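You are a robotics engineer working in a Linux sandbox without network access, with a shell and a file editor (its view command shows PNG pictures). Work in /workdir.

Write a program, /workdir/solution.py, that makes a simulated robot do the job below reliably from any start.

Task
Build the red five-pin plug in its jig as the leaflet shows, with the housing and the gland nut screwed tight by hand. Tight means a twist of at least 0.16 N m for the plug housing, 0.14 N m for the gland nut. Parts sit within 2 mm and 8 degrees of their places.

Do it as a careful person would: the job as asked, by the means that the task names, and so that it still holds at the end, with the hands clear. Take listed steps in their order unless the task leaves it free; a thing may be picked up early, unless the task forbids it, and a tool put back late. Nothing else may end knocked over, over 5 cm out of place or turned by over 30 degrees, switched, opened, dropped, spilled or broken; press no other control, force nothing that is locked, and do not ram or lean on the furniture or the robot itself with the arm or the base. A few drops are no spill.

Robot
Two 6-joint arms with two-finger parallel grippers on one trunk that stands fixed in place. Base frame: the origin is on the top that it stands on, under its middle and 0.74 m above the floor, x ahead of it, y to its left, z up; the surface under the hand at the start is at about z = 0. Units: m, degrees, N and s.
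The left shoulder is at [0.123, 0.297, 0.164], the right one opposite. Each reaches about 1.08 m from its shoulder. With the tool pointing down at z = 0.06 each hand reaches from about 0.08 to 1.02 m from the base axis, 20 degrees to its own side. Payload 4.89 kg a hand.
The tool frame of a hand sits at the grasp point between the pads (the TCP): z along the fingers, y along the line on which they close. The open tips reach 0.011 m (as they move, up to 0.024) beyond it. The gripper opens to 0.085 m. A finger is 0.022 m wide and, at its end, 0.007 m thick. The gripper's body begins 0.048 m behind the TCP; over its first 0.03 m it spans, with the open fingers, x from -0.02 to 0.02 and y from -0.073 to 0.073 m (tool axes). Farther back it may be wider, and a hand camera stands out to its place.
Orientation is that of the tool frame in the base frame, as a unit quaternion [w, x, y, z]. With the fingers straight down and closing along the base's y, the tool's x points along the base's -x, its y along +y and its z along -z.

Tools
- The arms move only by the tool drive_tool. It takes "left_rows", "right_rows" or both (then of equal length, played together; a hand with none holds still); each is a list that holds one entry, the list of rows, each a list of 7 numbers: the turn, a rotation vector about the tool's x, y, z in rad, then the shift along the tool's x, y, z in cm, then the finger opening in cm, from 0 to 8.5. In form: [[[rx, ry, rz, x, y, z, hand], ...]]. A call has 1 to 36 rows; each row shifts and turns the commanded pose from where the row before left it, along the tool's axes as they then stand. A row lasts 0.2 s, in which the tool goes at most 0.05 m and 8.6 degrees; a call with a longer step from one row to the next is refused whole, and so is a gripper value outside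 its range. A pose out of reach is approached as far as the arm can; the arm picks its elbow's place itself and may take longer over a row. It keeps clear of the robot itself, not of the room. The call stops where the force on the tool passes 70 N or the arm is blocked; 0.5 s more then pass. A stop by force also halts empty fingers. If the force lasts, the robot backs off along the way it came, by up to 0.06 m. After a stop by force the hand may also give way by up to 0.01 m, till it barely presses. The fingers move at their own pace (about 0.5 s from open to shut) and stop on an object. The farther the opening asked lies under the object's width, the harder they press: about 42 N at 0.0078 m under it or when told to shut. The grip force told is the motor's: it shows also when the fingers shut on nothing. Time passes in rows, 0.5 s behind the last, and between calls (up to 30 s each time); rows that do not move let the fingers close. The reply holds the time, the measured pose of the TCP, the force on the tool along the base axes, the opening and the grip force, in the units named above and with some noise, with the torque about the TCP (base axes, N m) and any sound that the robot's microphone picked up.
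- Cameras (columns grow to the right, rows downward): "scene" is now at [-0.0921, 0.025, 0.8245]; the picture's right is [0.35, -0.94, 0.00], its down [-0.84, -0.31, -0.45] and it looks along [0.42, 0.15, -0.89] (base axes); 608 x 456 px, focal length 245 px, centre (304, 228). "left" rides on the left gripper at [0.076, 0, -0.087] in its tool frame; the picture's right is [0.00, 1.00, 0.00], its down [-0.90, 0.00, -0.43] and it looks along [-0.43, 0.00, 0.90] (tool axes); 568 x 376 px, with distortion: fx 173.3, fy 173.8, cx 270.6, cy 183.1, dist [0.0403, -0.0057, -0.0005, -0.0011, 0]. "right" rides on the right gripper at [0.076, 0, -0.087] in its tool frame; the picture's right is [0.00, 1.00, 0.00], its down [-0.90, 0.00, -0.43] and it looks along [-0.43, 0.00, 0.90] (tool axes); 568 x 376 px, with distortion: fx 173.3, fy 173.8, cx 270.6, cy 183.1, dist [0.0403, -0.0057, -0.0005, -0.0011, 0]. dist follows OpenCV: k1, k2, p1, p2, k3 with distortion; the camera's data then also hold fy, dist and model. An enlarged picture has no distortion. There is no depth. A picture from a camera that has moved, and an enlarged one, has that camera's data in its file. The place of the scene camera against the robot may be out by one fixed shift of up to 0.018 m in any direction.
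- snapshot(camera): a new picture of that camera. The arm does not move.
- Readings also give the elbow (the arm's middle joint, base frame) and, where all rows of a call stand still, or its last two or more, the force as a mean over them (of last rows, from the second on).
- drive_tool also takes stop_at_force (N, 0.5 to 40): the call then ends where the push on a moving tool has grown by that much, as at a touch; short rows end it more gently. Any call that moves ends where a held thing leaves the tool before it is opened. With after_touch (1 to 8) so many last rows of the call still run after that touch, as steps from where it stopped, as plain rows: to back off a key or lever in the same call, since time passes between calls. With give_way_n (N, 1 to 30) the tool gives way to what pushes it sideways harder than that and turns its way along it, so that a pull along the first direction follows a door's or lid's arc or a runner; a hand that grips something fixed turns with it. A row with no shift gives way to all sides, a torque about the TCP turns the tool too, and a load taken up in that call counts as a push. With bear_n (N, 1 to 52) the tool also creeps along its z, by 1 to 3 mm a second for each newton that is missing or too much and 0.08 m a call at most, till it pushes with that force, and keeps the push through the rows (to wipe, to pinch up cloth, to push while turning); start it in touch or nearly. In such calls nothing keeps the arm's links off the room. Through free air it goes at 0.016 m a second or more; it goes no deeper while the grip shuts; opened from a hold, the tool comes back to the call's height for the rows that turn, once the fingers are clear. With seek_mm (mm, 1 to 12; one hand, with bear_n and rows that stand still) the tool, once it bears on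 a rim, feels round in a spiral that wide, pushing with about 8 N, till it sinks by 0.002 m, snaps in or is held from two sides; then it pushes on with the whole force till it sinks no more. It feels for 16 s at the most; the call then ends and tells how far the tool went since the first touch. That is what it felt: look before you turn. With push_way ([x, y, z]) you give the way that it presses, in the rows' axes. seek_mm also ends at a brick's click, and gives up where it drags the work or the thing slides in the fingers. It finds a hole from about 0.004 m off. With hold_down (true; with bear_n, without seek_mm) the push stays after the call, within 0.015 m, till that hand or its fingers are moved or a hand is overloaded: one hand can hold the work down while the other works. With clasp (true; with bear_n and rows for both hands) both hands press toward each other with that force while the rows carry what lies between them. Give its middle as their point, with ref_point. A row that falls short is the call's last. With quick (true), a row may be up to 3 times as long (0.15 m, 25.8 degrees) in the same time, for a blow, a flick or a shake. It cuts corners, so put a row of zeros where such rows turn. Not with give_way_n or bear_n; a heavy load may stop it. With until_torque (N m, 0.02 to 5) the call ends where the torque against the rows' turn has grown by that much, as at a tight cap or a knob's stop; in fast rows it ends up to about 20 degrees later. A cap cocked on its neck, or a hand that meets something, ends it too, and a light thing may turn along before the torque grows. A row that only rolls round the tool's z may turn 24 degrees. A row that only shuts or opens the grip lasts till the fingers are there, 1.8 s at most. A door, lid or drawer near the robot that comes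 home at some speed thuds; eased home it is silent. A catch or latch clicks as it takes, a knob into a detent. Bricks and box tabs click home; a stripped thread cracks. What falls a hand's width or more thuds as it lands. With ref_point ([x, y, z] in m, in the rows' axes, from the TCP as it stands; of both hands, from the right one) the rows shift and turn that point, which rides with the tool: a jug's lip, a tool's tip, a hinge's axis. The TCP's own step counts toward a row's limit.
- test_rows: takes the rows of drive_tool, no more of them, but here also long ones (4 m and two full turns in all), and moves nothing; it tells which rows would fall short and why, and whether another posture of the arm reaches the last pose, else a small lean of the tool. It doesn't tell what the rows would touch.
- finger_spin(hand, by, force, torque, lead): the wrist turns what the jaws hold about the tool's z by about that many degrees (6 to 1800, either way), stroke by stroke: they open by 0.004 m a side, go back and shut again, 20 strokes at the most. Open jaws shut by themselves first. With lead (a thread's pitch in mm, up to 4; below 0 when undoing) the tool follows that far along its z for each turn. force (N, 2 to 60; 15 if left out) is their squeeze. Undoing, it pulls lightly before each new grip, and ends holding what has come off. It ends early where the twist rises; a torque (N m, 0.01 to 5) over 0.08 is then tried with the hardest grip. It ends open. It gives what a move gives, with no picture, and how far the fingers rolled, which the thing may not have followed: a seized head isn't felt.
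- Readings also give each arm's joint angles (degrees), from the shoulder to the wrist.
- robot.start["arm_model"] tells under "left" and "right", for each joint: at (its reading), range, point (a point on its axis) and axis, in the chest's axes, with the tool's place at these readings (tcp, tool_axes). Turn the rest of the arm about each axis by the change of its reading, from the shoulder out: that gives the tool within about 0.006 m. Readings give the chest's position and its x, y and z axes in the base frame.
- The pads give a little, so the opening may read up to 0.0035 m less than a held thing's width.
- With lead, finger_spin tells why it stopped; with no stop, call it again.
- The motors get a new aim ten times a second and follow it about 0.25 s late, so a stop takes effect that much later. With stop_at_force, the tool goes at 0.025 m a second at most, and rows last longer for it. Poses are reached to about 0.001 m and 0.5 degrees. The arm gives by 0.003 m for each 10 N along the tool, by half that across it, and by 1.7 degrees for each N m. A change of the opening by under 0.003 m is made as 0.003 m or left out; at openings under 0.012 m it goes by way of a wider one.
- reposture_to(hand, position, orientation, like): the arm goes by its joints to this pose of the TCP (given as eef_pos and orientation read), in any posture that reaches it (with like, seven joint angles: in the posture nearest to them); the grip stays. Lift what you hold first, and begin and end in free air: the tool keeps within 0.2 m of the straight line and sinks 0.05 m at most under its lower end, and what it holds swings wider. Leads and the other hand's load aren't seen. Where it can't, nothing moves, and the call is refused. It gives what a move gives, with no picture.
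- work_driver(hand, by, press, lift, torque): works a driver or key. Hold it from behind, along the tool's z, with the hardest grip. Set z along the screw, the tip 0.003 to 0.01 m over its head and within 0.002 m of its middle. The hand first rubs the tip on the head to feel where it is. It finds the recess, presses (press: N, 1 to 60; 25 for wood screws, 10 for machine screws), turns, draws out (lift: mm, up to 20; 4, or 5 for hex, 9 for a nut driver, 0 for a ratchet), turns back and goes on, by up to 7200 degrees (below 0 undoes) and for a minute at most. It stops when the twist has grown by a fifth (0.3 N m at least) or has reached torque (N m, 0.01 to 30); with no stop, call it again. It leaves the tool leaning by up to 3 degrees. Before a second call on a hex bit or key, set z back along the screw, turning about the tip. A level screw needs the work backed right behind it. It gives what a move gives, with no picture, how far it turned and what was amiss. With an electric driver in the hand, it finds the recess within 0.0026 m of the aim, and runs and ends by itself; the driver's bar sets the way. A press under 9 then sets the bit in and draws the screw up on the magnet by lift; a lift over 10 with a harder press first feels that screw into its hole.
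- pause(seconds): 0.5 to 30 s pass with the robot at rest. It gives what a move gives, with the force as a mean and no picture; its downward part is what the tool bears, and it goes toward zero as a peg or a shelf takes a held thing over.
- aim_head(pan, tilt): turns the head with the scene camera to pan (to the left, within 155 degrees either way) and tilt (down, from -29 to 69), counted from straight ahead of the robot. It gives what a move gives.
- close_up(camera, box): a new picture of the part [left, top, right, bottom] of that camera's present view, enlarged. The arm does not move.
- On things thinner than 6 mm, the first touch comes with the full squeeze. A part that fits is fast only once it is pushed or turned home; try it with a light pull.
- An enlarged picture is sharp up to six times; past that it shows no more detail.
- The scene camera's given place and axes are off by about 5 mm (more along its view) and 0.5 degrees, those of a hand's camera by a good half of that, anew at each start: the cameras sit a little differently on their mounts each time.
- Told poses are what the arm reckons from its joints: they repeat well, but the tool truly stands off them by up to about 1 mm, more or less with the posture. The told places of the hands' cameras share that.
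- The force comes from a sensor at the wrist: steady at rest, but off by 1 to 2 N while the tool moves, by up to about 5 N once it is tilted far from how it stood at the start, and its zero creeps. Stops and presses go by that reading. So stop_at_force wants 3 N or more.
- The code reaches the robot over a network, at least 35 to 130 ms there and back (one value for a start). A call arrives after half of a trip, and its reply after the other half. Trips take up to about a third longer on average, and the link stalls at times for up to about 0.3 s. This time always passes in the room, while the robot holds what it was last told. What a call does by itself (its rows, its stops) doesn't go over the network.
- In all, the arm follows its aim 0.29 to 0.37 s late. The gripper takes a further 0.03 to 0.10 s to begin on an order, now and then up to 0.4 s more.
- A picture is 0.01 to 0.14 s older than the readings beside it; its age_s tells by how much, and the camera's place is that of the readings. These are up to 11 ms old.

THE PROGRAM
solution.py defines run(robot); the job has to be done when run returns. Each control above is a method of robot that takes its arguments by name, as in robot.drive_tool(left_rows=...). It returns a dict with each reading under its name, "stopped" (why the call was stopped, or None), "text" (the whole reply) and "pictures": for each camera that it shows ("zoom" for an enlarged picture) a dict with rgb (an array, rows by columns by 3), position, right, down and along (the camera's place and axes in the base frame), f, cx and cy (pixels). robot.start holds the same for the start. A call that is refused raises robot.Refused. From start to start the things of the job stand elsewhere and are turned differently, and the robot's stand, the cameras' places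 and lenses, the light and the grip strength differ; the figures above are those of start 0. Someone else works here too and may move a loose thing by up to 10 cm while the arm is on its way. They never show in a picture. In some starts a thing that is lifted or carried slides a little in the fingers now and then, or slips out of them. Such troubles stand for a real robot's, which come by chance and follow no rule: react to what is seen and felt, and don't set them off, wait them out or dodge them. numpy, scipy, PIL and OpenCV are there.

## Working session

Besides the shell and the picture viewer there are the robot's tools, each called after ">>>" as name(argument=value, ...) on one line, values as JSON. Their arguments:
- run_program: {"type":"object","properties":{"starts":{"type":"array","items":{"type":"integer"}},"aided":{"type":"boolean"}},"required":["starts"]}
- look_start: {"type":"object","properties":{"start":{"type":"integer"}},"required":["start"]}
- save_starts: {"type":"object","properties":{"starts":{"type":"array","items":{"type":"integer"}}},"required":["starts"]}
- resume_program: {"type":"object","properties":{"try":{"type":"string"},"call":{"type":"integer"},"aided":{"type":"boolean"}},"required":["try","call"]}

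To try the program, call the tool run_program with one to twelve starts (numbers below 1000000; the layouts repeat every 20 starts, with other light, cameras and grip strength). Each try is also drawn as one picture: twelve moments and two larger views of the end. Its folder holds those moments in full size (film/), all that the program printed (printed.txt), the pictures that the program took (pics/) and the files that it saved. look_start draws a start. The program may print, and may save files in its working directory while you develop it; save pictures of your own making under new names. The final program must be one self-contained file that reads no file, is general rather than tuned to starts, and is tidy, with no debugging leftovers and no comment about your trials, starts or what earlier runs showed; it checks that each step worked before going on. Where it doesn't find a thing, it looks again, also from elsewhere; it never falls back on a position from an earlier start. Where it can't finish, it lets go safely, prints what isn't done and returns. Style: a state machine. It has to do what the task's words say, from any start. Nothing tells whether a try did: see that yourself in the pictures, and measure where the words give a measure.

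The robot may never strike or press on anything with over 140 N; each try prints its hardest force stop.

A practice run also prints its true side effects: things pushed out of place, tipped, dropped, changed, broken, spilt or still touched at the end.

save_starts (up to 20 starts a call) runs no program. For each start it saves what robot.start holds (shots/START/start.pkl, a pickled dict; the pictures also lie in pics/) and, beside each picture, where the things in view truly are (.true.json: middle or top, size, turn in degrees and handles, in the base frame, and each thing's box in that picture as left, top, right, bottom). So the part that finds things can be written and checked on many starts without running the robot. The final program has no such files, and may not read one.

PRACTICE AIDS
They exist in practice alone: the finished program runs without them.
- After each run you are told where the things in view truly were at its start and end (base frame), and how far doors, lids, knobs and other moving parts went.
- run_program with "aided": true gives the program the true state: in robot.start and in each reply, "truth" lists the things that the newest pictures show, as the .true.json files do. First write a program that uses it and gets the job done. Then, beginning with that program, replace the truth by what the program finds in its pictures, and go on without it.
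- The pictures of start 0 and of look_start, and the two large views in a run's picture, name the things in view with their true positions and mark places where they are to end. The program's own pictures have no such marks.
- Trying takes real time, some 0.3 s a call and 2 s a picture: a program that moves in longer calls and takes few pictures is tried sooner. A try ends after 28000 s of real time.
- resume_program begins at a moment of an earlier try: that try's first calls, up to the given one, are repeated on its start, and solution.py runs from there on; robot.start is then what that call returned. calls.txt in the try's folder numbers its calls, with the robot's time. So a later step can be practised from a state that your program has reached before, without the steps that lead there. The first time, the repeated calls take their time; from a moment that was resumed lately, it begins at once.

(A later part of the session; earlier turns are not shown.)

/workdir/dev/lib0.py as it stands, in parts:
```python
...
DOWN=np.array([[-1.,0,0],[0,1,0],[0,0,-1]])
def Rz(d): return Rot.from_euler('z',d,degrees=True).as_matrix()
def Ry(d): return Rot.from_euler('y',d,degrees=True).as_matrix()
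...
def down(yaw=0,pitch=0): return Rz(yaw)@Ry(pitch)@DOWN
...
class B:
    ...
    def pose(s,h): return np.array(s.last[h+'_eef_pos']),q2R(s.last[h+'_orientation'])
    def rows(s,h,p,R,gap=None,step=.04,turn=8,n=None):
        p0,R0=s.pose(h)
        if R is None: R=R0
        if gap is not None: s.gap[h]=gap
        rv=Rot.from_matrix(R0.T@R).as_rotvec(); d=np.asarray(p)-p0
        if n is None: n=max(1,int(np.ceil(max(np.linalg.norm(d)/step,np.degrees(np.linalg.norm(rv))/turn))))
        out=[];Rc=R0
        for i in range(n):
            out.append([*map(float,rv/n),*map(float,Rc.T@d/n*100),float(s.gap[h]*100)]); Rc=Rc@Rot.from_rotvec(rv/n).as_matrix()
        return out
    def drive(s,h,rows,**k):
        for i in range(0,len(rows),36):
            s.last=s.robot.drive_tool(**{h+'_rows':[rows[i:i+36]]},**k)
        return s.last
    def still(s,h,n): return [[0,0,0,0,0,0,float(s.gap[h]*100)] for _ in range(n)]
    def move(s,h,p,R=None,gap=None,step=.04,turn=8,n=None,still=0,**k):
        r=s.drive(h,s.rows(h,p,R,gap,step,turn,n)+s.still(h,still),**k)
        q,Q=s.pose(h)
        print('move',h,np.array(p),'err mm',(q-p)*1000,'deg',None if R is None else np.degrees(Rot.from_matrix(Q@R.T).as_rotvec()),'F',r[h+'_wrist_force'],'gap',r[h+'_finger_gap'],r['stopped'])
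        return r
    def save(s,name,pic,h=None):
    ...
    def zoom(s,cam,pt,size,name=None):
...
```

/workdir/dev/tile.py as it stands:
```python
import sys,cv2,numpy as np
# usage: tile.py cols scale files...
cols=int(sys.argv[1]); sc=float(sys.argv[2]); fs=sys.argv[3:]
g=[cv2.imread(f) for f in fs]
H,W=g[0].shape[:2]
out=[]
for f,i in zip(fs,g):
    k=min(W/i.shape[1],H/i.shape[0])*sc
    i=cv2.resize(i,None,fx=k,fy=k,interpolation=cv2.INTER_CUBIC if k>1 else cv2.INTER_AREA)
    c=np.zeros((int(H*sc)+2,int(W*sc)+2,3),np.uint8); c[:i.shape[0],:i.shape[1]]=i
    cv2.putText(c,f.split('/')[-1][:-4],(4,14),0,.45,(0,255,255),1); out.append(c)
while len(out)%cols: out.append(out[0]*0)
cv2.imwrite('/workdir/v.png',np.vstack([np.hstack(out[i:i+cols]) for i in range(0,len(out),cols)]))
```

```bash
cd /workdir/runs/004_start2; cut -c1-200 printed.txt | head -56;  python3 ../../dev/tile.py 4 .6 cal_left[0-9].png cal_right[0-1].png
```

```text
move left [0.6296 0.0336 0.36  ] err mm [-0.2  0.2  0.1] deg [-0.1146 -0.1146  0.    ] F [0.2, 0.4, -0.7] gap 0.0851 None
move right [ 0.6529 -0.428   0.36  ] err mm [-0.3  0.4  0.2] deg [-0.1146 -0.1146  0.    ] F [0.1, 0.0, 0.2] gap 0.0851 None
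<class 'dict'> []
move left [0.33 0.3  0.36] err mm [-0.2 -0.8 -0.8] deg [-0.2292 -0.2292  0.    ] F [0.3, 0.5, -0.2] gap 0.0851 None
move right [ 0.33 -0.3   0.36] err mm [-1.  -0.2  1.3] deg [-0.1146 -0.3438  0.    ] F [1.0, 0.2, 0.4] gap 0.0851 None
move left [0.3   0.161 0.12 ] err mm [0.1 0.8 0.7] deg [0.2292 0.1146 0.    ] F [0.0, 1.2, 0.2] gap 0.0851 None
pause 11.2 [0.3003, 0.1617, 0.1207] [0.0, 0.0, 1.0, 0.0] [-0.1, 0.9, -0.2] [-0.12, -0.01, -0.01] [24.7, -14.0, 0.0, 137.0, 123.1, 90.0, 24.7]
pause 12.3 [0.3002, 0.1617, 0.1207] [0.0, 0.0, 1.0, 0.0] [-0.3, 1.2, 0.0] [-0.16, -0.02, -0.01] [24.7, -14.0, 0.0, 137.0, 123.1, 90.0, 24.7]
pause 13.4 [0.3003, 0.1617, 0.1207] [0.0, 0.0, 1.0, 0.0] [-0.3, 1.1, 0.0] [-0.13, -0.03, -0.01] [24.7, -14.0, 0.0, 137.0, 123.1, 90.0, 24.7]
still 14.5 [0.3003, 0.1618, 0.1207] [0.0, 0.0, 1.0, 0.0] [-0.4, 1.2, 0.1] [-0.16, -0.04, -0.01] [24.7, -14.0, 0.0, 137.0, 123.1, 90.0, 24.7]
still 15.7 [0.3003, 0.1617, 0.1207] [0.0, 0.0, 1.0, 0.0] [-0.3, 1.5, 0.1] [-0.19, -0.02, 0.0] [24.7, -14.0, 0.0, 137.0, 123.1, 90.0, 24.7]
still 16.8 [0.3003, 0.1618, 0.1207] [0.0, 0.0, 1.0, 0.0] [-0.2, 1.1, -0.1] [-0.14, -0.02, -0.01] [24.7, -14.0, 0.0, 137.0, 123.1, 90.0, 24.7]
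x-.2 17.7 [0.3003, 0.1617, 0.1207] [0.0, 0.0, 1.0, 0.0] [-0.1, 1.2, -0.1] [-0.15, 0.0, -0.01] [24.7, -14.0, 0.0, 137.0, 123.1, 90.0, 24.7]
x-.2 18.7 [0.3002, 0.1617, 0.1207] [0.0, 0.0, 1.0, 0.0] [0.1, 1.2, 0.2] [-0.15, 0.03, -0.01] [24.7, -14.0, 0.0, 137.0, 123.1, 90.0, 24.7]
x-.2 19.6 [0.3003, 0.1617, 0.1207] [0.0, 0.0, 1.0, 0.0] [-0.2, 1.3, 0.0] [-0.17, -0.02, -0.01] [24.7, -14.0, 0.0, 137.0, 123.1, 90.0, 24.7]
x-.2 20.6 [0.2992, 0.1619, 0.1205] [0.0, 0.0, 1.0, 0.0] [0.5, 1.3, -0.3] [-0.17, 0.1, -0.01] [24.8, -14.1, 0.0, 137.1, 123.0, 90.0, 24.8]
y+.2 21.5 [0.2993, 0.1619, 0.1206] [0.0, 0.0, 1.0, 0.0] [0.1, 0.9, -0.3] [-0.12, 0.03, -0.02] [24.8, -14.1, 0.0, 137.1, 123.0, 90.0, 24.8]
y+.2 22.4 [0.2993, 0.1619, 0.1205] [0.0, 0.0, 1.0, 0.0] [0.5, 0.9, -0.2] [-0.12, 0.09, -0.01] [24.8, -14.1, 0.0, 137.1, 123.0, 90.0, 24.8]
y+.2 23.4 [0.2991, 0.1627, 0.1205] [0.0, 0.0, 1.0, 0.0] [0.3, 0.7, -0.2] [-0.1, 0.06, 0.0] [24.6, -14.2, 0.0, 137.2, 123.0, 90.0, 24.6]
y+.2 24.3 [0.2991, 0.1627, 0.1205] [0.0, 0.0, 1.0, 0.0] [0.1, 0.9, -0.2] [-0.13, 0.02, 0.0] [24.6, -14.2, 0.0, 137.2, 123.0, 90.0, 24.6]
y-.5 25.3 [0.2992, 0.1617, 0.1205] [0.0, 0.0, 1.0, 0.0] [0.5, 0.7, 0.0] [-0.11, 0.07, 0.0] [24.8, -14.1, 0.0, 137.1, 123.1, 90.0, 24.8]
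y-.5 26.2 [0.2992, 0.1617, 0.1205] [0.0, 0.0, 1.0, 0.0] [0.3, 1.0, 0.2] [-0.15, 0.04, 0.01] [24.8, -14.1, 0.0, 137.1, 123.1, 90.0, 24.8]
y-.5 27.2 [0.2993, 0.1606, 0.1207] [0.0, 0.0, 1.0, 0.0] [0.2, 1.4, -0.4] [-0.22, 0.04, 0.01] [25.0, -13.9, 0.0, 137.0, 123.1, 90.0, 25.0]
y+1 28.1 [0.2993, 0.1618, 0.1204] [0.0, 0.0, 1.0, 0.0] [0.4, 0.9, -0.8] [-0.15, 0.06, -0.01] [24.8, -14.0, 0.0, 137.1, 123.1, 90.0, 24.8]
y+1 29.1 [0.2991, 0.1628, 0.1206] [0.0, 0.0, 1.0, 0.0] [0.3, 1.4, -0.7] [-0.21, 0.06, -0.01] [24.6, -14.2, 0.0, 137.2, 123.0, 90.0, 24.6]
y+1 30.0 [0.2991, 0.1636, 0.1206] [0.0, 0.0, 1.0, 0.0] [0.4, 0.8, -0.7] [-0.12, 0.08, 0.0] [24.5, -14.3, 0.0, 137.3, 123.0, 90.0, 24.5]
rx+.2deg 30.9 [0.2992, 0.1636, 0.1206] [0.0, 0.0, 1.0, 0.0] [0.2, 0.9, -0.6] [-0.14, 0.06, 0.0] [24.5, -14.3, 0.0, 137.3, 123.0, 90.0, 24.5]
rx+.2deg 31.9 [0.2992, 0.1637, 0.1206] [0.001, 0.0, 1.0, -0.004] [0.2, 0.7, -0.5] [-0.11, 0.05, 0.01] [24.2, -14.6, 0.0, 137.6, 123.3, 89.5, 24.2]
rx+.2deg 32.9 [0.2992, 0.1637, 0.1206] [0.001, 0.0, 1.0, -0.004] [-0.2, 0.3, -0.3] [-0.05, -0.01, 0.0] [24.2, -14.6, 0.0, 137.6, 123.2, 89.5, 24.2]
['stopped', 'text', 'taken', 'pictures'] taken
['stopped', 'text', 'taken', 'pictures'] taken
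['stopped', 'text', 'taken', 'pictures'] taken
move left [0.33 0.1  0.12] err mm [0.2 0.2 0. ] deg [-0.1146  0.1146  0.    ] F [-0.1, 1.2, -0.5] gap 0.0851 None
p 35.9 [0.3301, 0.1003, 0.1199] [0.0, 0.0, 1.0, -0.002] [-0.4, 1.5, -0.5] [-0.21, -0.06, 0.0] [31.0, -3.3, 0.0, 128.6, 125.4, 89.8, 31.0]
move left [0.28  0.161 0.16 ] err mm [ 0.4  0.5 -0.1] deg [-0.3438 -0.1146  0.    ] F [0.4, 0.5, -0.9] gap 0.0851 None
p 38.8 [0.2805, 0.1614, 0.1599] [0.0, 0.0, 1.0, -0.003] [0.2, 0.8, -0.6] [-0.12, 0.03, -0.01] [26.1, -20.1, 0.0, 134.4, 114.4, 89.8, 26.1]
move left [0.33 0.1  0.12] err mm [-0.9 -0.1 -0.7] deg [0.2292 0.     0.    ] F [-0.1, 2.2, 0.2] gap 0.0851 None
p 42.1 [0.3291, 0.0999, 0.1193] [0.0, 0.0, 1.0, 0.002] [-0.1, 1.6, 0.2] [-0.26, -0.01, -0.01] [31.4, -3.1, 0.0, 128.4, 125.2, 90.2, 31.4]
move left [0.28  0.161 0.16 ] err mm [0.6 0.3 0.1] deg [0.2292 0.     0.    ] F [0.9, 0.8, -0.2] gap 0.0851 None
p 45.5 [0.2806, 0.1612, 0.1601] [0.0, 0.0, 1.0, 0.002] [1.0, 0.7, -0.3] [-0.1, 0.14, 0.02] [26.5, -19.8, 0.0, 134.1, 114.3, 90.2, 26.5]
move left [0.33 0.1  0.12] err mm [-0.6 -0.2 -0.2] deg [-0.1146  0.1146  0.    ] F [-0.5, 1.3, -0.3] gap 0.0851 None
p 49.2 [0.3294, 0.0998, 0.1199] [-0.001, 0.0, 1.0, -0.001] [-0.7, 1.5, -0.1] [-0.23, -0.1, 0.02] [31.2, -3.2, 0.0, 128.4, 125.2, 89.9, 31.2]
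move left [0.28  0.161 0.16 ] err mm [ 0.6 -0.6 -0.3] deg [-0.1146  0.1146  0.    ] F [0.3, 0.4, -1.3] gap 0.0851 None
p 53.0 [0.2806, 0.1604, 0.1597] [-0.001, 0.0, 1.0, -0.001] [0.2, 0.3, -1.4] [-0.05, 0.02, 0.0] [26.4, -19.8, 0.0, 134.2, 114.4, 89.9, 26.4]
move left [0.36 0.   0.07] err mm [-0.2  0.7  0.6] deg [ 0.     -0.2292  0.    ] F [0.1, 1.1, -0.2] gap 0.0851 None
move left [0.3  0.   0.07] err mm [ 0.  -0.4  0. ] deg [0.     0.2292 0.    ] F [0.9, 0.9, -0.1] gap 0.0851 None
move left [0.33 0.   0.13] err mm [-0.3  0.   0.3] deg [ 0.1146 -0.2292  0.    ] F [0.0, 0.7, -1.2] gap 0.0851 None
move left [0.3  0.   0.07] err mm [-0.1  0.3  0. ] deg [0.     0.     0.1834] F [0.2, 1.0, 0.4] gap 0.0851 None
move left [0.3104 0.0591 0.07  ] err mm [0.4811 0.1115 0.1   ] deg [0.     0.     0.1834] F [0.1, 0.3, -0.5] gap 0.0851 None
move left [0.3  0.   0.07] err mm [-0.6 -0.2 -0.2] deg [ 0.1473  0.1756 -0.1834] F [0.6, 1.6, -0.2] gap 0.0851 None
move left [ 0.3104 -0.0591  0.07  ] err mm [-0.3189  0.3885  0.    ] deg [-0.2492  0.0595 -0.0219] F [-0.3, 0.8, -0.5] gap 0.0851 None
move left [0.3  0.   0.07] err mm [ 0.7 -0.2  0. ] deg [ 0.2153  0.0784 -0.3764] F [0.2, 0.2, -0.2] gap 0.0851 None
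move left [0.3  0.   0.08] err mm [-0.1 -0.2  0.3] deg [-0.2732 -0.4055  0.1741] F [-1.0, 1.5, -0.1] gap 0.0851 None
move left [0.3  0.   0.08] err mm [ 0.  -0.1 -0.1] deg [ 0.3385  0.0359 -0.0597] F [0.0, 0.8, -0.6] gap 0.0851 None
move left [0.3  0.3  0.25] err mm [ 0.1  0.7 -1.7] deg [-0.3438  0.3438  0.2292] F [-0.2, 0.2, -1.1] gap 0.0851 None
move right [0.36 0.   0.07] err mm [-1.7  0.2 -0.3] deg [-0.1146  0.2292  0.    ] F [0.1, -0.7, -0.1] gap 0.0851 None
```

View /workdir/v.png

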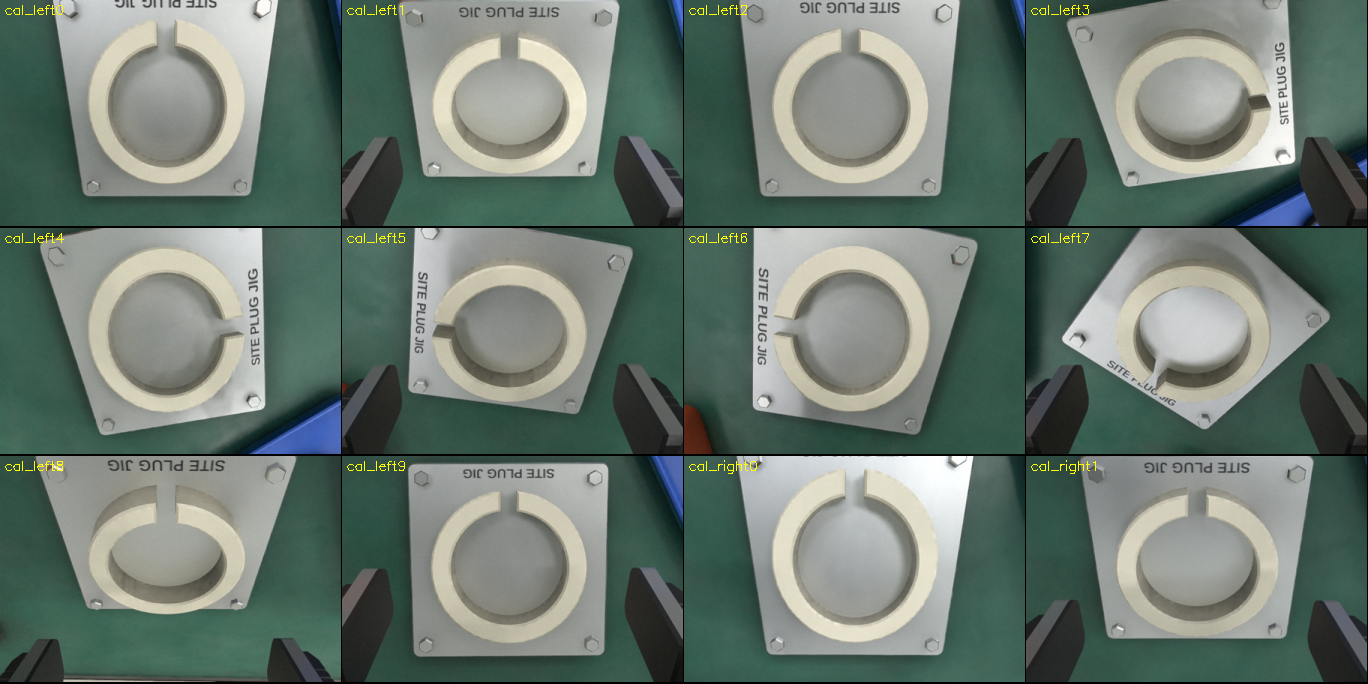

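```bash
cd /workdir/dev; cat > e3.py <<'E'
def run(robot):
    b=B(robot)
    for h in('left','right'):
        p,R=b.pose(h); r=b.move(h,[p[0],p[1],.36],down())
    b.move('left',[.33,.3,.36],down())
    b.move('left',[.30,.1,.14],down())
    P0=np.array([.3,.1,.14])
    def pr(t,r): print(t,np.round((r['left_eef_pos']-P0)*1000,1),r['left_orientation'])
    pr('0',b.last)
    for i in range(14): pr('diag',b.drive('left',[[0,0,0,-.01,.025,0,8.5]]))
    for i in range(8): pr('awayz y+.15',b.drive('left',[[0,0,0,0,0,-.5,8.5],[0,0,0,0,.015,.5,8.5]]))
    for i in range(8): pr('awayy y+.15',b.drive('left',[[0,0,0,0,-.5,0,8.5],[0,0,0,0,.515,0,8.5]]))
    for i in range(8): pr('rx .1',b.drive('left',[[.00175,0,0,0,0,0,8.5]]))
    for i in range(8): pr('away rx -.1',b.drive('left',[[0,0,0,0,0,-.5,8.5],[-.00175,0,0,0,0,.5,8.5]]))
    for i in range(8): pr('away2 rx .1',b.drive('left',[[0.05,0,0,0,0,0,8.5],[-.05+.00175,0,0,0,0,0,8.5]]))
    for i in range(8): pr('gw y+.2',b.drive('left',[[0,0,0,0,.02,0,8.5]],give_way_n=20))
    for i in range(8): pr('saf y+.2',b.drive('left',[[0,0,0,0,.02,0,8.5]],stop_at_force=20))
E
cat lib0.py e3.py > ../solution.py
```

```text
(no output)
```

>>> run_program(starts=[2])

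```text
start 2: the program ran to its end; ended at 80 s after 74 calls; force stops 0; side effects: none; picture: runs/005_start2/film.png
truly, at the start (base frame, m): plug shroud middle [0.292, 0.161, 0.031], turned -63.0 degrees; pin retainer middle [0.358, -0.177, 0.01], turned -92.0 degrees; gasket middle [0.218, 0.124, 0.007], turned -63.0 degrees; cable seal middle [0.355, -0.242, 0.013], turned -92.0 degrees; clamp ring middle [0.354, -0.294, 0.01], turned -92.0 degrees; thick earth pin middle [0.202, -0.145, 0.038], turned -78.0 degrees; plug housing middle [0.253, 0.236, 0.036], turned -63.0 degrees; gland nut middle [0.178, 0.202, 0.017], turned -63.0 degrees; five-pin plug leaflet middle [0.579, -0.029, 0.133], turned -92.0 degrees; tower leaflet middle [0.614, -0.78, 0.133], turned -90.0 degrees
truly, at the end (base frame, m): plug shroud middle [0.292, 0.161, 0.031], turned -63.0 degrees; pin retainer middle [0.358, -0.177, 0.01], turned -92.0 degrees; gasket middle [0.218, 0.124, 0.007], turned -63.0 degrees; cable seal middle [0.355, -0.242, 0.013], turned -92.0 degrees; clamp ring middle [0.354, -0.294, 0.01], turned -92.0 degrees; thick earth pin middle [0.202, -0.145, 0.038], turned -78.0 degrees; plug housing middle [0.253, 0.236, 0.036], turned -63.0 degrees; gland nut middle [0.178, 0.202, 0.017], turned -63.0 degrees; housing tray middle [0.236, 0.181, 0.007], turned -63.0 degrees; pin holder middle [0.202, -0.145, 0.014], turned -78.0 degrees; five-pin plug leaflet middle [0.579, -0.029, 0.133], turned -92.0 degrees; gland tray middle [0.356, -0.232, 0.007], turned -92.0 degrees; scorched tier middle [0.38, -0.54, 0.021], turned -90.0 degrees
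0.001]
awayy y+.15 [1.  5.3 0.1] [-0.003, 0.0, 1.0, 0.0]
awayy y+.15 [0.9 5.  0. ] [-0.003, 0.0, 1.0, 0.0]
awayy y+.15 [ 1.   5.3 -0.2] [-0.003, 0.0, 1.0, 0.0]
awayy y+.15 [ 1.   4.9 -0.2] [-0.003, 0.0, 1.0, 0.0]
awayy y+.15 [ 1.   5.1 -0.2] [-0.003, 0.0, 1.0, 0.0]
awayy y+.15 [ 0.9  5.4 -0.3] [-0.003, 0.0, 1.0, 0.0]
awayy y+.15 [ 0.7  5.7 -0.3] [-0.003, 0.0, 1.0, 0.0]
awayy y+.15 [ 1.3  6.4 -0.4] [-0.003, 0.0, 1.0, 0.0]
rx .1 [ 1.2  6.4 -0.4] [-0.003, 0.0, 1.0, 0.001]
rx .1 [ 1.2  6.4 -0.4] [-0.003, 0.0, 1.0, 0.001]
rx .1 [ 1.2  6.4 -0.4] [-0.003, 0.0, 1.0, 0.001]
rx .1 [ 1.3  6.4 -0.4] [-0.003, 0.0, 1.0, 0.001]
rx .1 [ 1.4  6.5 -0.4] [-0.002, 0.0, 1.0, -0.003]
rx .1 [ 1.2  6.5 -0.4] [-0.002, 0.0, 1.0, -0.003]
rx .1 [ 1.2  6.5 -0.4] [-0.002, 0.0, 1.0, -0.003]
rx .1 [ 1.2  6.5 -0.4] [-0.002, 0.0, 1.0, -0.003]
away rx -.1 [ 1.1  6.6 -0.1] [-0.002, 0.0, 1.0, -0.003]
away rx -.1 [1.1 6.6 0. ] [-0.002, 0.0, 1.0, -0.003]
away rx -.1 [ 1.   6.7 -0.3] [-0.002, 0.0, 1.0, -0.003]
away rx -.1 [0.9 6.7 0. ] [-0.002, 0.0, 1.0, -0.003]
away rx -.1 [ 0.8  6.6 -0.2] [-0.002, 0.0, 1.0, 0.0]
away rx -.1 [ 0.9  6.6 -0.1] [-0.002, 0.0, 1.0, 0.0]
away rx -.1 [0.9 6.5 0. ] [-0.002, 0.0, 1.0, 0.0]
away rx -.1 [0.9 6.5 0.4] [-0.002, 0.0, 1.0, 0.0]
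away2 rx .1 [1.  6.2 0.3] [-0.002, 0.0, 1.0, -0.001]
away2 rx .1 [1.3 6.3 0.4] [-0.002, 0.0, 1.0, -0.001]
away2 rx .1 [1.1 6.1 0.3] [-0.001, 0.0, 1.0, -0.003]
away2 rx .1 [1.1 6.1 0.3] [0.0, -0.001, 1.0, -0.003]
away2 rx .1 [1.3 6.2 0.3] [-0.002, 0.0, 1.0, -0.003]
away2 rx .1 [1.1 6.3 0.1] [-0.002, 0.0, 1.0, -0.004]
away2 rx .1 [1.3 6.2 0.2] [-0.001, 0.0, 1.0, -0.006]
away2 rx .1 [0.9 6.3 0. ] [-0.003, 0.0, 1.0, -0.006]
gw y+.2 [0.9 6.3 0. ] [-0.003, 0.0, 1.0, -0.006]
gw y+.2 [0.9 6.3 0.1] [-0.003, 0.0, 1.0, -0.006]
gw y+.2 [0.9 6.3 0. ] [-0.003, 0.0, 1.0, -0.006]
gw y+.2 [ 0.9  7.4 -0.2] [-0.003, 0.0, 1.0, -0.006]
gw y+.2 [ 0.9  7.4 -0.2] [-0.003, 0.0, 1.0, -0.006]
gw y+.2 [ 0.9  7.4 -0.2] [-0.003, 0.0, 1.0, -0.006]
gw y+.2 [ 0.9  7.4 -0.2] [-0.003, 0.0, 1.0, -0.006]
gw y+.2 [ 0.9  7.4 -0.2] [-0.003, 0.0, 1.0, -0.006]
saf y+.2 [ 0.7  8.1 -0.2] [-0.003, 0.0, 1.0, -0.006]
saf y+.2 [ 0.7  8.  -0.2] [-0.003, 0.0, 1.0, -0.006]
saf y+.2 [ 0.7  8.1 -0.2] [-0.003, 0.0, 1.0, -0.006]
saf y+.2 [ 0.7  8.1 -0.2] [-0.003, 0.0, 1.0, -0.006]
saf y+.2 [ 0.7  8.1 -0.2] [-0.003, 0.0, 1.0, -0.006]
saf y+.2 [ 0.8  9.4 -0.2] [-0.003, 0.0, 1.0, -0.006]
saf y+.2 [ 0.8  9.4 -0.2] [-0.003, 0.0, 1.0, -0.006]
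saf y+.2 [ 0.8  9.3 -0.2] [-0.003, 0.0, 1.0, -0.006]
```

```bash
cd /workdir/runs/005_start2; cut -c1-200 printed.txt | head -40
```

```text
move left [0.6296 0.0336 0.36  ] err mm [0.1 0.1 0.3] deg [-0.1146 -0.1146  0.    ] F [0.2, 0.1, -0.6] gap 0.0851 None
move right [ 0.6529 -0.428   0.36  ] err mm [-0.1  0.2  0.2] deg [-0.1146 -0.1146  0.    ] F [0.3, -0.2, 0.2] gap 0.0851 None
move left [0.33 0.3  0.36] err mm [-1.4 -0.5 -0.5] deg [-0.2292 -0.2292  0.    ] F [0.8, 1.2, 0.0] gap 0.0851 None
move left [0.3  0.1  0.14] err mm [-0.5  1.6  0. ] deg [0.3438 0.2292 0.    ] F [-0.1, 1.1, -0.4] gap 0.0851 None
0 [-0.5  1.6  0. ] [-0.002, 0.0, 1.0, 0.003]
diag [-0.2  1.5  0.3] [-0.003, 0.0, 1.0, 0.0]
diag [-0.2  1.5  0.3] [-0.003, 0.0, 1.0, 0.001]
diag [-0.2  1.5  0.3] [-0.003, 0.0, 1.0, 0.001]
diag [-0.2  1.5  0.3] [-0.003, 0.0, 1.0, 0.001]
diag [0.6 2.4 0. ] [-0.003, 0.0, 1.0, 0.0]
diag [0.4 2.2 0. ] [-0.003, 0.0, 1.0, 0.001]
diag [0.4 2.2 0. ] [-0.003, 0.0, 1.0, 0.001]
diag [0.4 2.2 0. ] [-0.003, 0.0, 1.0, 0.001]
diag [0.4 3.2 0. ] [-0.003, 0.0, 1.0, 0.0]
diag [0.4 3.2 0. ] [-0.003, 0.0, 1.0, 0.001]
diag [0.4 3.2 0.1] [-0.003, 0.0, 1.0, 0.001]
diag [ 1.2  3.4 -0.1] [-0.003, 0.0, 1.0, 0.0]
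diag [ 1.2  3.4 -0.1] [-0.003, 0.0, 1.0, 0.001]
diag [ 1.2  4.4 -0.1] [-0.003, 0.0, 1.0, 0.0]
awayz y+.15 [1.2 4.2 0. ] [-0.003, 0.0, 1.0, 0.001]
awayz y+.15 [ 1.3  4.1 -0.3] [-0.003, 0.0, 1.0, 0.001]
awayz y+.15 [ 1.2  4.1 -0.3] [-0.003, 0.0, 1.0, 0.001]
awayz y+.15 [ 1.   5.  -0.1] [-0.003, 0.0, 1.0, 0.001]
awayz y+.15 [1.  5.  0.2] [-0.003, 0.0, 1.0, 0.001]
awayz y+.15 [0.9 5.  0.1] [-0.003, 0.0, 1.0, 0.001]
awayz y+.15 [0.9 4.9 0.2] [-0.003, 0.0, 1.0, 0.001]
awayz y+.15 [1.  4.9 0.2] [-0.003, 0.0, 1.0, 0.001]
awayy y+.15 [1.  5.3 0.1] [-0.003, 0.0, 1.0, 0.0]
awayy y+.15 [0.9 5.  0. ] [-0.003, 0.0, 1.0, 0.0]
awayy y+.15 [ 1.   5.3 -0.2] [-0.003, 0.0, 1.0, 0.0]
awayy y+.15 [ 1.   4.9 -0.2] [-0.003, 0.0, 1.0, 0.0]
awayy y+.15 [ 1.   5.1 -0.2] [-0.003, 0.0, 1.0, 0.0]
awayy y+.15 [ 0.9  5.4 -0.3] [-0.003, 0.0, 1.0, 0.0]
awayy y+.15 [ 0.7  5.7 -0.3] [-0.003, 0.0, 1.0, 0.0]
awayy y+.15 [ 1.3  6.4 -0.4] [-0.003, 0.0, 1.0, 0.0]
rx .1 [ 1.2  6.4 -0.4] [-0.003, 0.0, 1.0, 0.001]
rx .1 [ 1.2  6.4 -0.4] [-0.003, 0.0, 1.0, 0.001]
rx .1 [ 1.2  6.4 -0.4] [-0.003, 0.0, 1.0, 0.001]
rx .1 [ 1.3  6.4 -0.4] [-0.003, 0.0, 1.0, 0.001]
rx .1 [ 1.4  6.5 -0.4] [-0.002, 0.0, 1.0, -0.003]
```

```bash
cd /workdir/dev; cat > e4.py <<'E'
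def run(robot):
    b=B(robot)
    h='left'
    cmd=list(b.pose(h))
    def go(p,R,n=None,still=0):
        p0,R0=cmd
        rv=Rot.from_matrix(R0.T@R).as_rotvec(); d=np.asarray(p)-p0
        if n is None: n=max(1,int(np.ceil(max(np.linalg.norm(d)/.04,np.degrees(np.linalg.norm(rv))/8))))
        out=[];Rc=R0
        for i in range(n):
            out.append([*map(float,rv/n),*map(float,Rc.T@d/n*100),8.5]); Rc=Rc@Rot.from_rotvec(rv/n).as_matrix()
        cmd[:]=np.array(p),R
        b.drive(h,out+b.still(h,still))
        return b.pose(h)
    p=cmd[0]; go([p[0],p[1],.36],down()); go([.33,.3,.36],down()); go([.3,.1,.14],down())
    rng=np.random.default_rng(0); log=[]
    for i in range(60):
        p=np.array([.3,.1,.14])+rng.uniform(-.01,.01,3); R=down() if i<40 else Rot.from_rotvec(rng.uniform(-.02,.02,3)).as_matrix()@down()
        q,Q=go(p,R,n=1 if i<20 else 3,still=2)
        log.append((p,R,q,Q,b.last['left_joint angles']))
    pickle.dump(log,open('log.pkl','wb'))
E
cat lib0.py e4.py > ../solution.py
```

```text
(no output)
```

>>> run_program(starts=[2])

```text
start 2: the program ran to its end; ended at 103 s after 63 calls; force stops 0; side effects: none; picture: runs/006_start2/film.png
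truly, at the start (base frame, m): plug shroud middle [0.292, 0.161, 0.031], turned -63.0 degrees; pin retainer middle [0.358, -0.177, 0.01], turned -92.0 degrees; gasket middle [0.218, 0.124, 0.007], turned -63.0 degrees; cable seal middle [0.355, -0.242, 0.013], turned -92.0 degrees; clamp ring middle [0.354, -0.294, 0.01], turned -92.0 degrees; thick earth pin middle [0.202, -0.145, 0.038], turned -78.0 degrees; plug housing middle [0.253, 0.236, 0.036], turned -63.0 degrees; gland nut middle [0.178, 0.202, 0.017], turned -63.0 degrees; five-pin plug leaflet middle [0.579, -0.029, 0.133], turned -92.0 degrees; tower leaflet middle [0.614, -0.78, 0.133], turned -90.0 degrees
truly, at the end (base frame, m): plug shroud middle [0.292, 0.161, 0.031], turned -63.0 degrees; pin retainer middle [0.358, -0.177, 0.01], turned -92.0 degrees; gasket middle [0.218, 0.124, 0.007], turned -63.0 degrees; cable seal middle [0.355, -0.242, 0.013], turned -92.0 degrees; clamp ring middle [0.354, -0.294, 0.01], turned -92.0 degrees; thick earth pin middle [0.202, -0.145, 0.038], turned -78.0 degrees; plug housing middle [0.253, 0.236, 0.036], turned -63.0 degrees; gland nut middle [0.178, 0.202, 0.017], turned -63.0 degrees; housing tray middle [0.236, 0.181, 0.007], turned -63.0 degrees; pin holder middle [0.202, -0.145, 0.014], turned -78.0 degrees; five-pin plug leaflet middle [0.579, -0.029, 0.133], turned -92.0 degrees; gland tray middle [0.356, -0.232, 0.007], turned -92.0 degrees; tower leaflet middle [0.614, -0.78, 0.133], turned -90.0 degrees
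```

```bash
cd /workdir/runs/006_start2; python3 -c "
import pickle,numpy as np
from scipy.spatial.transform import Rotation as Rot
np.set_printoptions(precision=2,suppress=True,linewidth=150)
L=pickle.load(open('log.pkl','rb'))
P=np.array([l[0] for l in L])*1000;Q=np.array([l[2] for l in L])*1000
E=Q-P
for sl in (slice(0,20),slice(20,40),slice(40,60)): print(E[sl].mean(0),E[sl].std(0), [abs(np.exp(2j*np.pi*Q[sl,k]).mean()).round(2) for k in range(3)])
for k in range(3):
    o=np.argsort(P[:,k]%1); print(k,' '.join('%.1f'%x for x in E[o,k]))
for l in L[30:]:
    print(np.degrees(Rot.from_matrix(l[1]@np.diag([-1,1,-1])).as_rotvec()),np.degrees(Rot.from_matrix(l[3]@l[1].T).as_rotvec()),(l[2]-l[0])*1000)
"
```

```text
[-0.05 -0.12 -0.17] [0.2  0.32 0.3 ] [np.float64(0.14), np.float64(0.29), np.float64(0.17)]
[0.05 0.2  0.12] [0.21 0.34 0.33] [np.float64(0.2), np.float64(0.26), np.float64(0.17)]
[0.3  0.53 0.29] [0.33 0.28 0.3 ] [np.float64(0.17), np.float64(0.21), np.float64(0.21)]
0 -0.3 -0.3 0.1 0.5 0.2 0.2 0.0 0.3 -0.1 -0.3 0.0 0.7 0.2 -0.1 -0.3 -0.0 -0.2 0.1 0.2 -0.1 0.4 0.5 0.0 0.3 0.2 -0.3 0.7 0.3 0.5 0.5 0.3 0.2 -0.0 -0.1 -0.2 0.1 0.1 -0.2 -0.2 0.3 0.1 0.0 -0.1 0.7 -0.4 0.0 -0.1 0.3 0.1 0.5 0.2 0.0 0.2 0.8 -0.1 -0.0 -0.1 -0.1 0.2 -0.5
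1 -0.6 1.0 0.1 0.4 0.3 0.3 0.3 0.4 1.3 0.1 -0.6 -0.3 0.4 0.5 0.1 0.2 0.5 0.3 0.1 0.1 -0.1 0.4 -0.3 0.3 0.7 0.6 -0.4 0.1 -0.2 0.4 0.4 -0.0 0.6 -0.1 0.7 -0.3 -0.1 0.3 -0.1 0.1 0.1 1.1 0.8 -0.4 -0.4 -0.1 0.3 0.4 -0.6 0.8 0.5 0.4 -0.3 0.9 -0.0 -0.2 0.5 0.5 -0.1 0.0
2 -0.2 0.2 -0.7 0.6 0.2 -0.3 -0.2 -0.4 -0.2 -0.2 0.7 0.2 -0.0 0.7 -0.4 0.4 0.0 0.6 0.2 0.3 -0.0 -0.0 0.1 0.7 0.6 0.3 0.1 -0.0 0.2 0.3 0.8 0.7 -0.3 0.2 0.4 0.0 -0.1 -0.4 -0.1 0.4 -0.1 -0.4 0.2 0.7 -0.1 0.3 0.2 -0.3 -0.2 -0.2 -0.7 -0.0 0.2 -0.3 0.0 0.3 -0.1 -0.3 0.2 0.2
[0. 0. 0.] [0. 0. 0.] [0.25 0.24 0.61]
[0. 0. 0.] [0. 0. 0.] [ 0.23  1.08 -0.34]
[0. 0. 0.] [0. 0. 0.] [-0.08  0.65  0.2 ]
[0. 0. 0.] [0. 0. 0.] [ 0.15 -0.1  -0.15]
[0. 0. 0.] [0. 0. 0.] [-0.34  0.13  0.08]
[0. 0. 0.] [0. 0. 0.] [-0.38  0.54 -0.12]
[0. 0. 0.] [0. 0. 0.] [0.09 0.76 0.01]
[0. 0. 0.] [0. 0. 0.] [ 0.33  0.32 -0.02]
[0. 0. 0.] [0. 0. 0.] [ 0.34  0.14 -0.08]
[0. 0. 0.] [0. 0. 0.] [-0.02 -0.03  0.67]
[ 0.14 -0.55 -0.59] [-0.14  0.09  0.13] [ 0.21  0.09 -0.02]
[-0.49  0.2   0.12] [ 0.03 -0.08 -0.01] [0.04 0.38 0.81]
[-0.2   0.73  0.29] [ 0.08 -0.16 -0.18] [-0.29  0.29  0.33]
[ 0.22  0.8  -0.81] [ 0.24 -0.23  0.01] [-0.08  0.11  0.65]
[ 0.74 -0.19  0.76] [-0.28  0.31 -0.07] [0.47 0.4  0.24]
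[ 0.35 -0.52  0.46] [0.11 0.06 0.22] [0.   0.5  0.43]
[-1.01 -0.27 -0.16] [-0.02  0.27 -0.3 ] [0.22 0.56 0.2 ]
[-0.44 -0.53  0.83] [ 0.09  0.07 -0.14] [0.72 0.37 0.69]
[ 1.13 -0.42 -0.73] [ 0.01  0.08 -0.19] [-0.23  0.39  0.01]
[1.05 0.98 0.57] [-0.02  0.06 -0.11] [0.2  1.25 0.64]
[ 0.39  0.49 -0.76] [ 0.07 -0.03  0.19] [ 0.69  0.46 -0.22]
[ 0.18 -0.7   0.06] [ 0.05  0.24 -0.06] [0.79 0.29 0.17]
[ 0.16 -1.13  0.62] [ 0.07  0.1  -0.17] [-0.07  0.42  0.36]
[-0.72  0.4  -0.7 ] [ 0.03 -0.05 -0.22] [0.53 0.9  0.11]
[-0.98 -0.    0.56] [-0.17  0.11 -0.1 ] [ 0.55  0.96 -0.05]
[ 0.52 -0.94 -0.24] [-0.06  0.26 -0.22] [0.66 0.84 0.44]
[ 0.61  0.95 -0.85] [-0.03  0.08  0.17] [0.43 0.65 0.75]
[ 0.31 -0.01 -0.77] [-0.08  0.12  0.08] [0.53 0.39 0.32]
[-0.09  0.02  0.66] [-0.25  0.1   0.02] [ 0.03  0.54 -0.22]
[ 0.71 -0.03  1.12] [-0.13 -0.32  0.14] [0.55 0.72 0.16]
```

```bash
cd /workdir/runs/006_start2; python3 -c "
import pickle,numpy as np
np.set_printoptions(precision=2,suppress=True,linewidth=150)
L=pickle.load(open('log.pkl','rb'))
P=np.array([l[0] for l in L])*1000;Q=np.array([l[2] for l in L])*1000
E=Q-P; D=np.diff(Q,axis=0); DP=np.diff(P,axis=0)
print([abs(np.exp(2j*np.pi*D[:39,k]).mean()).round(2) for k in range(3)])
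for per in np.arange(.5,1.6,.02):
    c=[abs(np.exp(2j*np.pi*Q[:40,k]/per).mean()).round(2) for k in range(3)]
    if max(c)>.4: print(per,c)
for k in range(3):
    for sl in (slice(0,19),slice(20,39)):
        A=np.c_[DP[sl],np.ones(19)]; co=np.linalg.lstsq(A,E[1:][sl,k],rcond=None)[0]; print(k,co*[10,10,10,1],(A@co-E[1:][sl,k]).std())
for i in range(24): print(P[i]-[300,100,140],Q[i]-[300,100,140],E[i])
"
```

```text
[np.float64(0.13), np.float64(0.16), np.float64(0.17)]
0 [-0.02 -0.07  0.04 -0.05] 0.19558921037896584
0 [ 0.1   0.07 -0.01  0.06] 0.18084634543286812
1 [ 0.11  0.04 -0.16 -0.13] 0.25533204876286386
1 [-0.08 -0.02  0.07  0.22] 0.3323319860593128
2 [-0.   -0.1  -0.07 -0.17] 0.28193924463077047
2 [-0.09  0.14 -0.08  0.13] 0.24429947754622874
[ 2.74 -4.6  -9.18] [ 2.8 -4.5 -9.4] [ 0.06  0.1  -0.22]
[-9.67  6.27  8.26] [-9.9  6.   7.9] [-0.23 -0.27 -0.36]
[2.13 4.59 0.87] [2.3 4.9 0.6] [ 0.17  0.31 -0.27]
[ 8.7   6.32 -9.95] [ 8.5  6.4 -9.7] [-0.2   0.08  0.25]
[ 7.15 -9.33  4.59] [ 7.3 -9.7  4.2] [ 0.15 -0.37 -0.39]
[-6.49  7.26  0.83] [-6.8  6.7  0.1] [-0.31 -0.56 -0.73]
[-4.01 -1.55 -9.43] [-4.5 -1.9 -9.2] [-0.49 -0.35  0.23]
[-7.51  3.41  2.94] [-7.2  3.1  2.8] [ 0.31 -0.31 -0.14]
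[ 2.31 -2.33  9.94] [ 2.  -2.4  9.6] [-0.31 -0.07 -0.34]
[9.62 3.71 3.01] [9.5 4.1 3.2] [-0.12  0.39  0.19]
[ 3.77 -2.22 -7.3 ] [ 3.7 -1.7 -7.1] [-0.07  0.52  0.2 ]
[ 4.43  0.51 -3.8 ] [ 4.5  0.3 -4. ] [ 0.07 -0.21 -0.2 ]
[-0.28  7.79  8.68] [-0.5  7.5  8.3] [-0.22 -0.29 -0.38]
[-2.84  1.43 -3.56] [-2.8  1.7 -3.6] [ 0.04  0.27 -0.04]
[ 1.89 -3.24 -2.17] [ 1.9 -3.8 -2.2] [ 0.01 -0.56 -0.03]
[ 7.81 -5.46  2.46] [ 7.7 -5.6  2.8] [-0.11 -0.14  0.34]
[-8.32  6.65  5.74] [-8.2  6.3  5.6] [ 0.12 -0.35 -0.14]
[-5.21  7.53 -8.83] [-5.2  7.5 -9.2] [ 0.01 -0.03 -0.37]
[-3.28 -6.99 -0.99] [-3.  -7.6 -1.2] [ 0.28 -0.61 -0.21]
[ 5.93 -5.39 -8.96] [ 5.8 -5.3 -9.7] [-0.13  0.09 -0.74]
[-1.91 -6.03 -8.18] [-2.2 -6.1 -8.5] [-0.29 -0.07 -0.32]
[ 1.61 -4.03  3.44] [ 1.6 -4.   3.6] [-0.01  0.03  0.16]
[-6.01  8.84 -2.7 ] [-5.8  8.6 -2.4] [ 0.21 -0.24  0.3 ]
[-7.89  2.58  8.54] [-7.8  2.3  8.2] [ 0.09 -0.28 -0.34]
```

```bash
cd /workdir/dev; python3 - <<'E'
s=open('lib0.py').read()
a=s.index("    def rows("); b=s.index("    def drive(")
s=s[:a]+'''    def rows(s,h,p,R,gap=None,step=.04,turn=8,n=None):
        p0,R0=s.cmd[h]
        if R is None: R=R0
        if gap is not None: s.gap[h]=gap
        rv=Rot.from_matrix(R0.T@R).as_rotvec(); d=np.asarray(p)-p0
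        if n is None: n=max(1,int(np.ceil(max(np.linalg.norm(d)/step,np.degrees(np.linalg.norm(rv))/turn))))
        out=[];Rc=R0;pc=p0
        for i in range(1,n+1):
            t=np.round(Rc.T@(p0+d*i/n-pc),4); w=np.round(Rot.from_matrix(Rc.T@R0@Rot.from_rotvec(rv*i/n).as_matrix()).as_rotvec(),3)
            out.append([*map(float,w),*map(float,t*100),float(s.gap[h]*100)]); pc=pc+Rc@t; Rc=Rc@Rot.from_rotvec(w).as_matrix()
        s.cmd[h]=(pc,Rc)
        return out
    def grip(s,h,gap,n=1):
        s.gap[h]=gap; r=s.drive(h,s.still(h,n)); print('grip',h,gap,r[h+'_finger_gap'],r[h+'_gripper_force'],r[h+'_wrist_force'],r['stopped']); return r
'''+s[b:]
s=s.replace("; s.n=0","; s.n=0; s.cmd={h:s.pose(h) for h in('left','right')}")
s=s.replace("        q,Q=s.pose(h)\n","        q,Q=s.pose(h)\n        if r['stopped']: s.cmd[h]=(q,Q)\n")
s=s.replace("np.array(p),'err mm',(q-p)*1000,'deg',None if R is None else np.degrees(Rot.from_matrix(Q@R.T).as_rotvec())","np.array(p),'err',np.round((q-p)*1000,1),None if R is None else np.degrees(Rot.from_matrix(Q@R.T).as_rotvec()).round(1)")
s+='''
def reach(g): return .011+np.sqrt(.0575**2-(g/2-.0057)**2)-.044
def truth(r,name): return [t for t in r['truth'] if t['name']==name]
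'''
open('lib0.py','w').write(s)
E
cat > e5.py <<'E'
def run(robot):
    b=B(robot)
    for h in('left','right'):
        p,R=b.pose(h); r=b.move(h,[p[0],p[1],.38],down())
    b.move('left',[.3,.3,.38],down()); b.move('right',[.3,-.3,.38],down())
    P=np.array([.3,0,.2])
    jobs={'left':[('shroud',[.292,.161],.032,.056,.0,27),('housing',[.253,.236],.018,.057,0,27),('nut',[.178,.202],.014,.037,0,-18),('gasket',[.218,.124],.0052,.057,.054,27)],
          'right':[('ret',[.358,-.177],.008,.045,0,90),('seal',[.355,-.242],.014,.021,.019,90),('ring',[.354,-.294],.009,.027,.025,90),('thick',[.202,-.145],.058,.011,0,90+12),('thin',[.189,-.086],.058,.009,0,90+12)]}
    for h,o,sg in (('left','right',1),('right','left',-1)):
        b.move(h,[.3,.25*sg,.25],down())
        b.move(o,[.3,-.3*sg,.25],down(90*sg))
        Ro=Rz(90*sg)@Ry(-90)@DOWN   # tool z towards the holder, camera underneath
        b.move(o,[.3,-.2*sg,.25],Ro,gap=.085)
        print(b.last[o+'_joint angles'])
        for name,xy,ztip,w,g,yaw in jobs[h]:
            z=ztip+reach(w)
            b.move(h,[*xy,.15],down(yaw),gap=min(.085,w+.016))
            b.move(h,[*xy,z],down(yaw),step=.02,still=1)
            b.zoom(h,[*xy,ztip],w*1.5+.02,name+'_pre')
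            b.grip(h,g)
            b.move(h,[*xy,.15],down(yaw),step=.02)
            b.move(h,P+[0,0,z],down(-90*sg),still=2)
            b.zoom(h,P+[0,0,.025],.09,name+'_own')
            b.move(o,P+[0,-.07*sg,.076+.025],Ro,still=2)
            b.zoom(o,P+[0,0,.03],.08,name+'_side')
            b.move(o,P+[0,-.08*sg,.076-.09],Ro,still=2)
            b.zoom(o,P+[0,0,.02],.07,name+'_under')
            b.move(o,[.3,-.2*sg,.25],Ro)
            b.move(h,[*xy,.15],down(yaw))
            b.move(h,[*xy,z+.0003],down(yaw),step=.01,still=1)
            b.grip(h,min(.085,w+.016))
            b.move(h,[*xy,.15],down(yaw),step=.02)
        b.move(o,[.3,-.3*sg,.25],down(90*sg)); b.move(o,[.3,-.3*sg,.25],down())
        b.move(h,[.3,.3*sg,.25],down())
E
cat lib0.py e5.py > ../solution.py
```

```text
(no output)
```

>>> run_program(starts=[2])

```text
start 2: the program ran to its end; ended at 264 s after 160 calls; force stops 0; side effects: none; picture: runs/007_start2/film.png
truly, at the start (base frame, m): plug shroud middle [0.292, 0.161, 0.031], turned -63.0 degrees; pin retainer middle [0.358, -0.177, 0.01], turned -92.0 degrees; gasket middle [0.218, 0.124, 0.007], turned -63.0 degrees; cable seal middle [0.355, -0.242, 0.013], turned -92.0 degrees; clamp ring middle [0.354, -0.294, 0.01], turned -92.0 degrees; thick earth pin middle [0.202, -0.145, 0.038], turned -78.0 degrees; plug housing middle [0.253, 0.236, 0.036], turned -63.0 degrees; gland nut middle [0.178, 0.202, 0.017], turned -63.0 degrees; five-pin plug leaflet middle [0.579, -0.029, 0.133], turned -92.0 degrees; tower leaflet middle [0.614, -0.78, 0.133], turned -90.0 degrees
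truly, at the end (base frame, m): plug shroud middle [0.292, 0.161, 0.031], turned -63.0 degrees; pin retainer middle [0.36, -0.156, 0.01], turned -134.0 degrees; gasket middle [0.218, 0.124, 0.007], turned -63.0 degrees; cable seal middle [0.355, -0.242, 0.013], turned -92.0 degrees; clamp ring middle [0.354, -0.294, 0.01], turned -92.0 degrees; thick earth pin middle [0.202, -0.144, 0.038], turned -80.0 degrees; thin pin middle [0.19, -0.086, 0.038], turned -75.0 degrees; thin pin middle [0.196, -0.116, 0.038], turned -76.0 degrees; thin pin middle [0.208, -0.175, 0.038], turned -79.0 degrees; thin pin middle [0.215, -0.203, 0.038], turned -78.0 degrees; plug housing middle [0.253, 0.236, 0.036], turned -63.0 degrees; gland nut middle [0.178, 0.202, 0.017], turned -63.0 degrees; gland tray middle [0.356, -0.232, 0.007], turned -92.0 degrees; housing tray middle [0.236, 0.181, 0.007], turned -63.0 degrees; pin holder middle [0.202, -0.145, 0.014], turned -78.0 degrees; scorched tier middle [0.38, -0.54, 0.021], turned -90.0 degrees
[ 0.202  -0.145   0.0825] err [ -0.8 -14.3  -1.5] [-3.6  0.3  0. ] F [-0.4, 0.3, -0.6] gap 0.0264 None
grip right 0 0.0 22.8 [-0.2, 0.5, -0.5] None
move right [ 0.202 -0.145  0.15 ] err [ -1.5 -10.2  -2.4] [-3.5  0.2  0. ] F [0.9, -0.3, -0.1] gap 0.0 None
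move right [0.3    0.     0.2825] err [ -0.1  -1.4 -12.1] [-3.7  0.2  0.1] F [0.5, 0.4, -0.5] gap 0.0 None
move left [0.3   0.07  0.301] err [-0.3  0.5 -8. ] [ 3.7  0.2 -0.2] F [-0.1, 2.5, -1.5] gap 0.0851 None
move left [0.3   0.08  0.186] err [-1.   7.7 -7.6] [ 3.6  0.3 -0.2] F [-0.3, 1.6, -1.2] gap 0.0851 None
move left [0.3  0.2  0.25] err [-0.4  2.7  0.3] [ 3.8  0.2 -0.1] F [0.3, 1.0, -1.6] gap 0.0851 None
move right [ 0.202 -0.145  0.15 ] err [-0.5 -9.5 -2.3] [-3.6  0.1  0.2] F [1.0, 0.7, 0.1] gap 0.0 None
move right [ 0.202  -0.145   0.0828] err [ -0.9 -14.4  -1.4] [-3.8  0.   0.2] F [-0.2, -0.3, 0.2] gap 0.0 None
grip right 0.027 0.0268 0.1 [0.1, -0.2, 0.4] None
move right [ 0.202 -0.145  0.15 ] err [-0.8 -9.8 -1.7] [-3.6  0.4  0.3] F [0.1, -0.3, 0.2] gap 0.0268 None
move right [ 0.189 -0.086  0.15 ] err [ -1.1 -10.3  -6. ] [-4.   0.4  0.3] F [1.3, 0.4, -0.2] gap 0.024 None
move right [ 0.189  -0.086   0.0825] err [ -1.5 -14.3  -5.6] [-3.6  0.4  0.3] F [0.9, 0.2, 0.7] gap 0.024 None
grip right 0 0.0 22.6 [1.0, 0.5, 0.3] None
move right [ 0.189 -0.086  0.15 ] err [ -1.  -10.7  -5.4] [-3.6  0.4  0.3] F [0.7, -0.1, 0.0] gap 0.0 None
move right [0.3    0.     0.2825] err [ -0.2  -1.7 -12.1] [-3.6  0.3  0. ] F [0.2, 1.1, -0.2] gap 0.0 None
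move left [0.3   0.07  0.301] err [ 0.   0.6 -8.4] [ 3.7  0.2 -0.2] F [0.1, 2.9, -1.4] gap 0.0851 None
move left [0.3   0.08  0.186] err [-0.9  7.5 -7.4] [ 3.6  0.3 -0.2] F [-0.4, 2.4, -1.1] gap 0.0851 None
move left [0.3  0.2  0.25] err [-0.3  3.3  0. ] [ 3.8  0.2 -0.1] F [0.4, 2.1, -1.1] gap 0.0851 None
move right [ 0.189 -0.086  0.15 ] err [ -1.  -10.7  -5.3] [-3.6  0.3  0. ] F [0.1, 0.4, 0.4] gap 0.0 None
move right [ 0.189  -0.086   0.0828] err [ -1.1 -14.7  -5.7] [-3.7  0.3  0. ] F [-0.4, 0.1, -0.1] gap 0.0 None
grip right 0.025 0.0249 0.0 [-0.4, 0.1, 0.0] None
move right [ 0.189 -0.086  0.15 ] err [ -0.8 -10.2  -5.4] [-3.6  0.3 -0.1] F [0.7, -0.4, -0.8] gap 0.0249 None
move left [0.3  0.3  0.25] err [0.8 3.6 6.8] [3.4 0.3 0.1] F [0.0, 0.7, -0.4] gap 0.0851 None
move left [0.3  0.3  0.25] err [0.5 3.7 6.5] [ 3.7  0.2 -0.1] F [-0.1, 0.3, -0.1] gap 0.0851 None
move right [ 0.3  -0.3   0.25] err [ 0.5 -3.2  6.8] [-3.6  0.3  0. ] F [0.8, -0.3, 0.4] gap 0.0249 None
```

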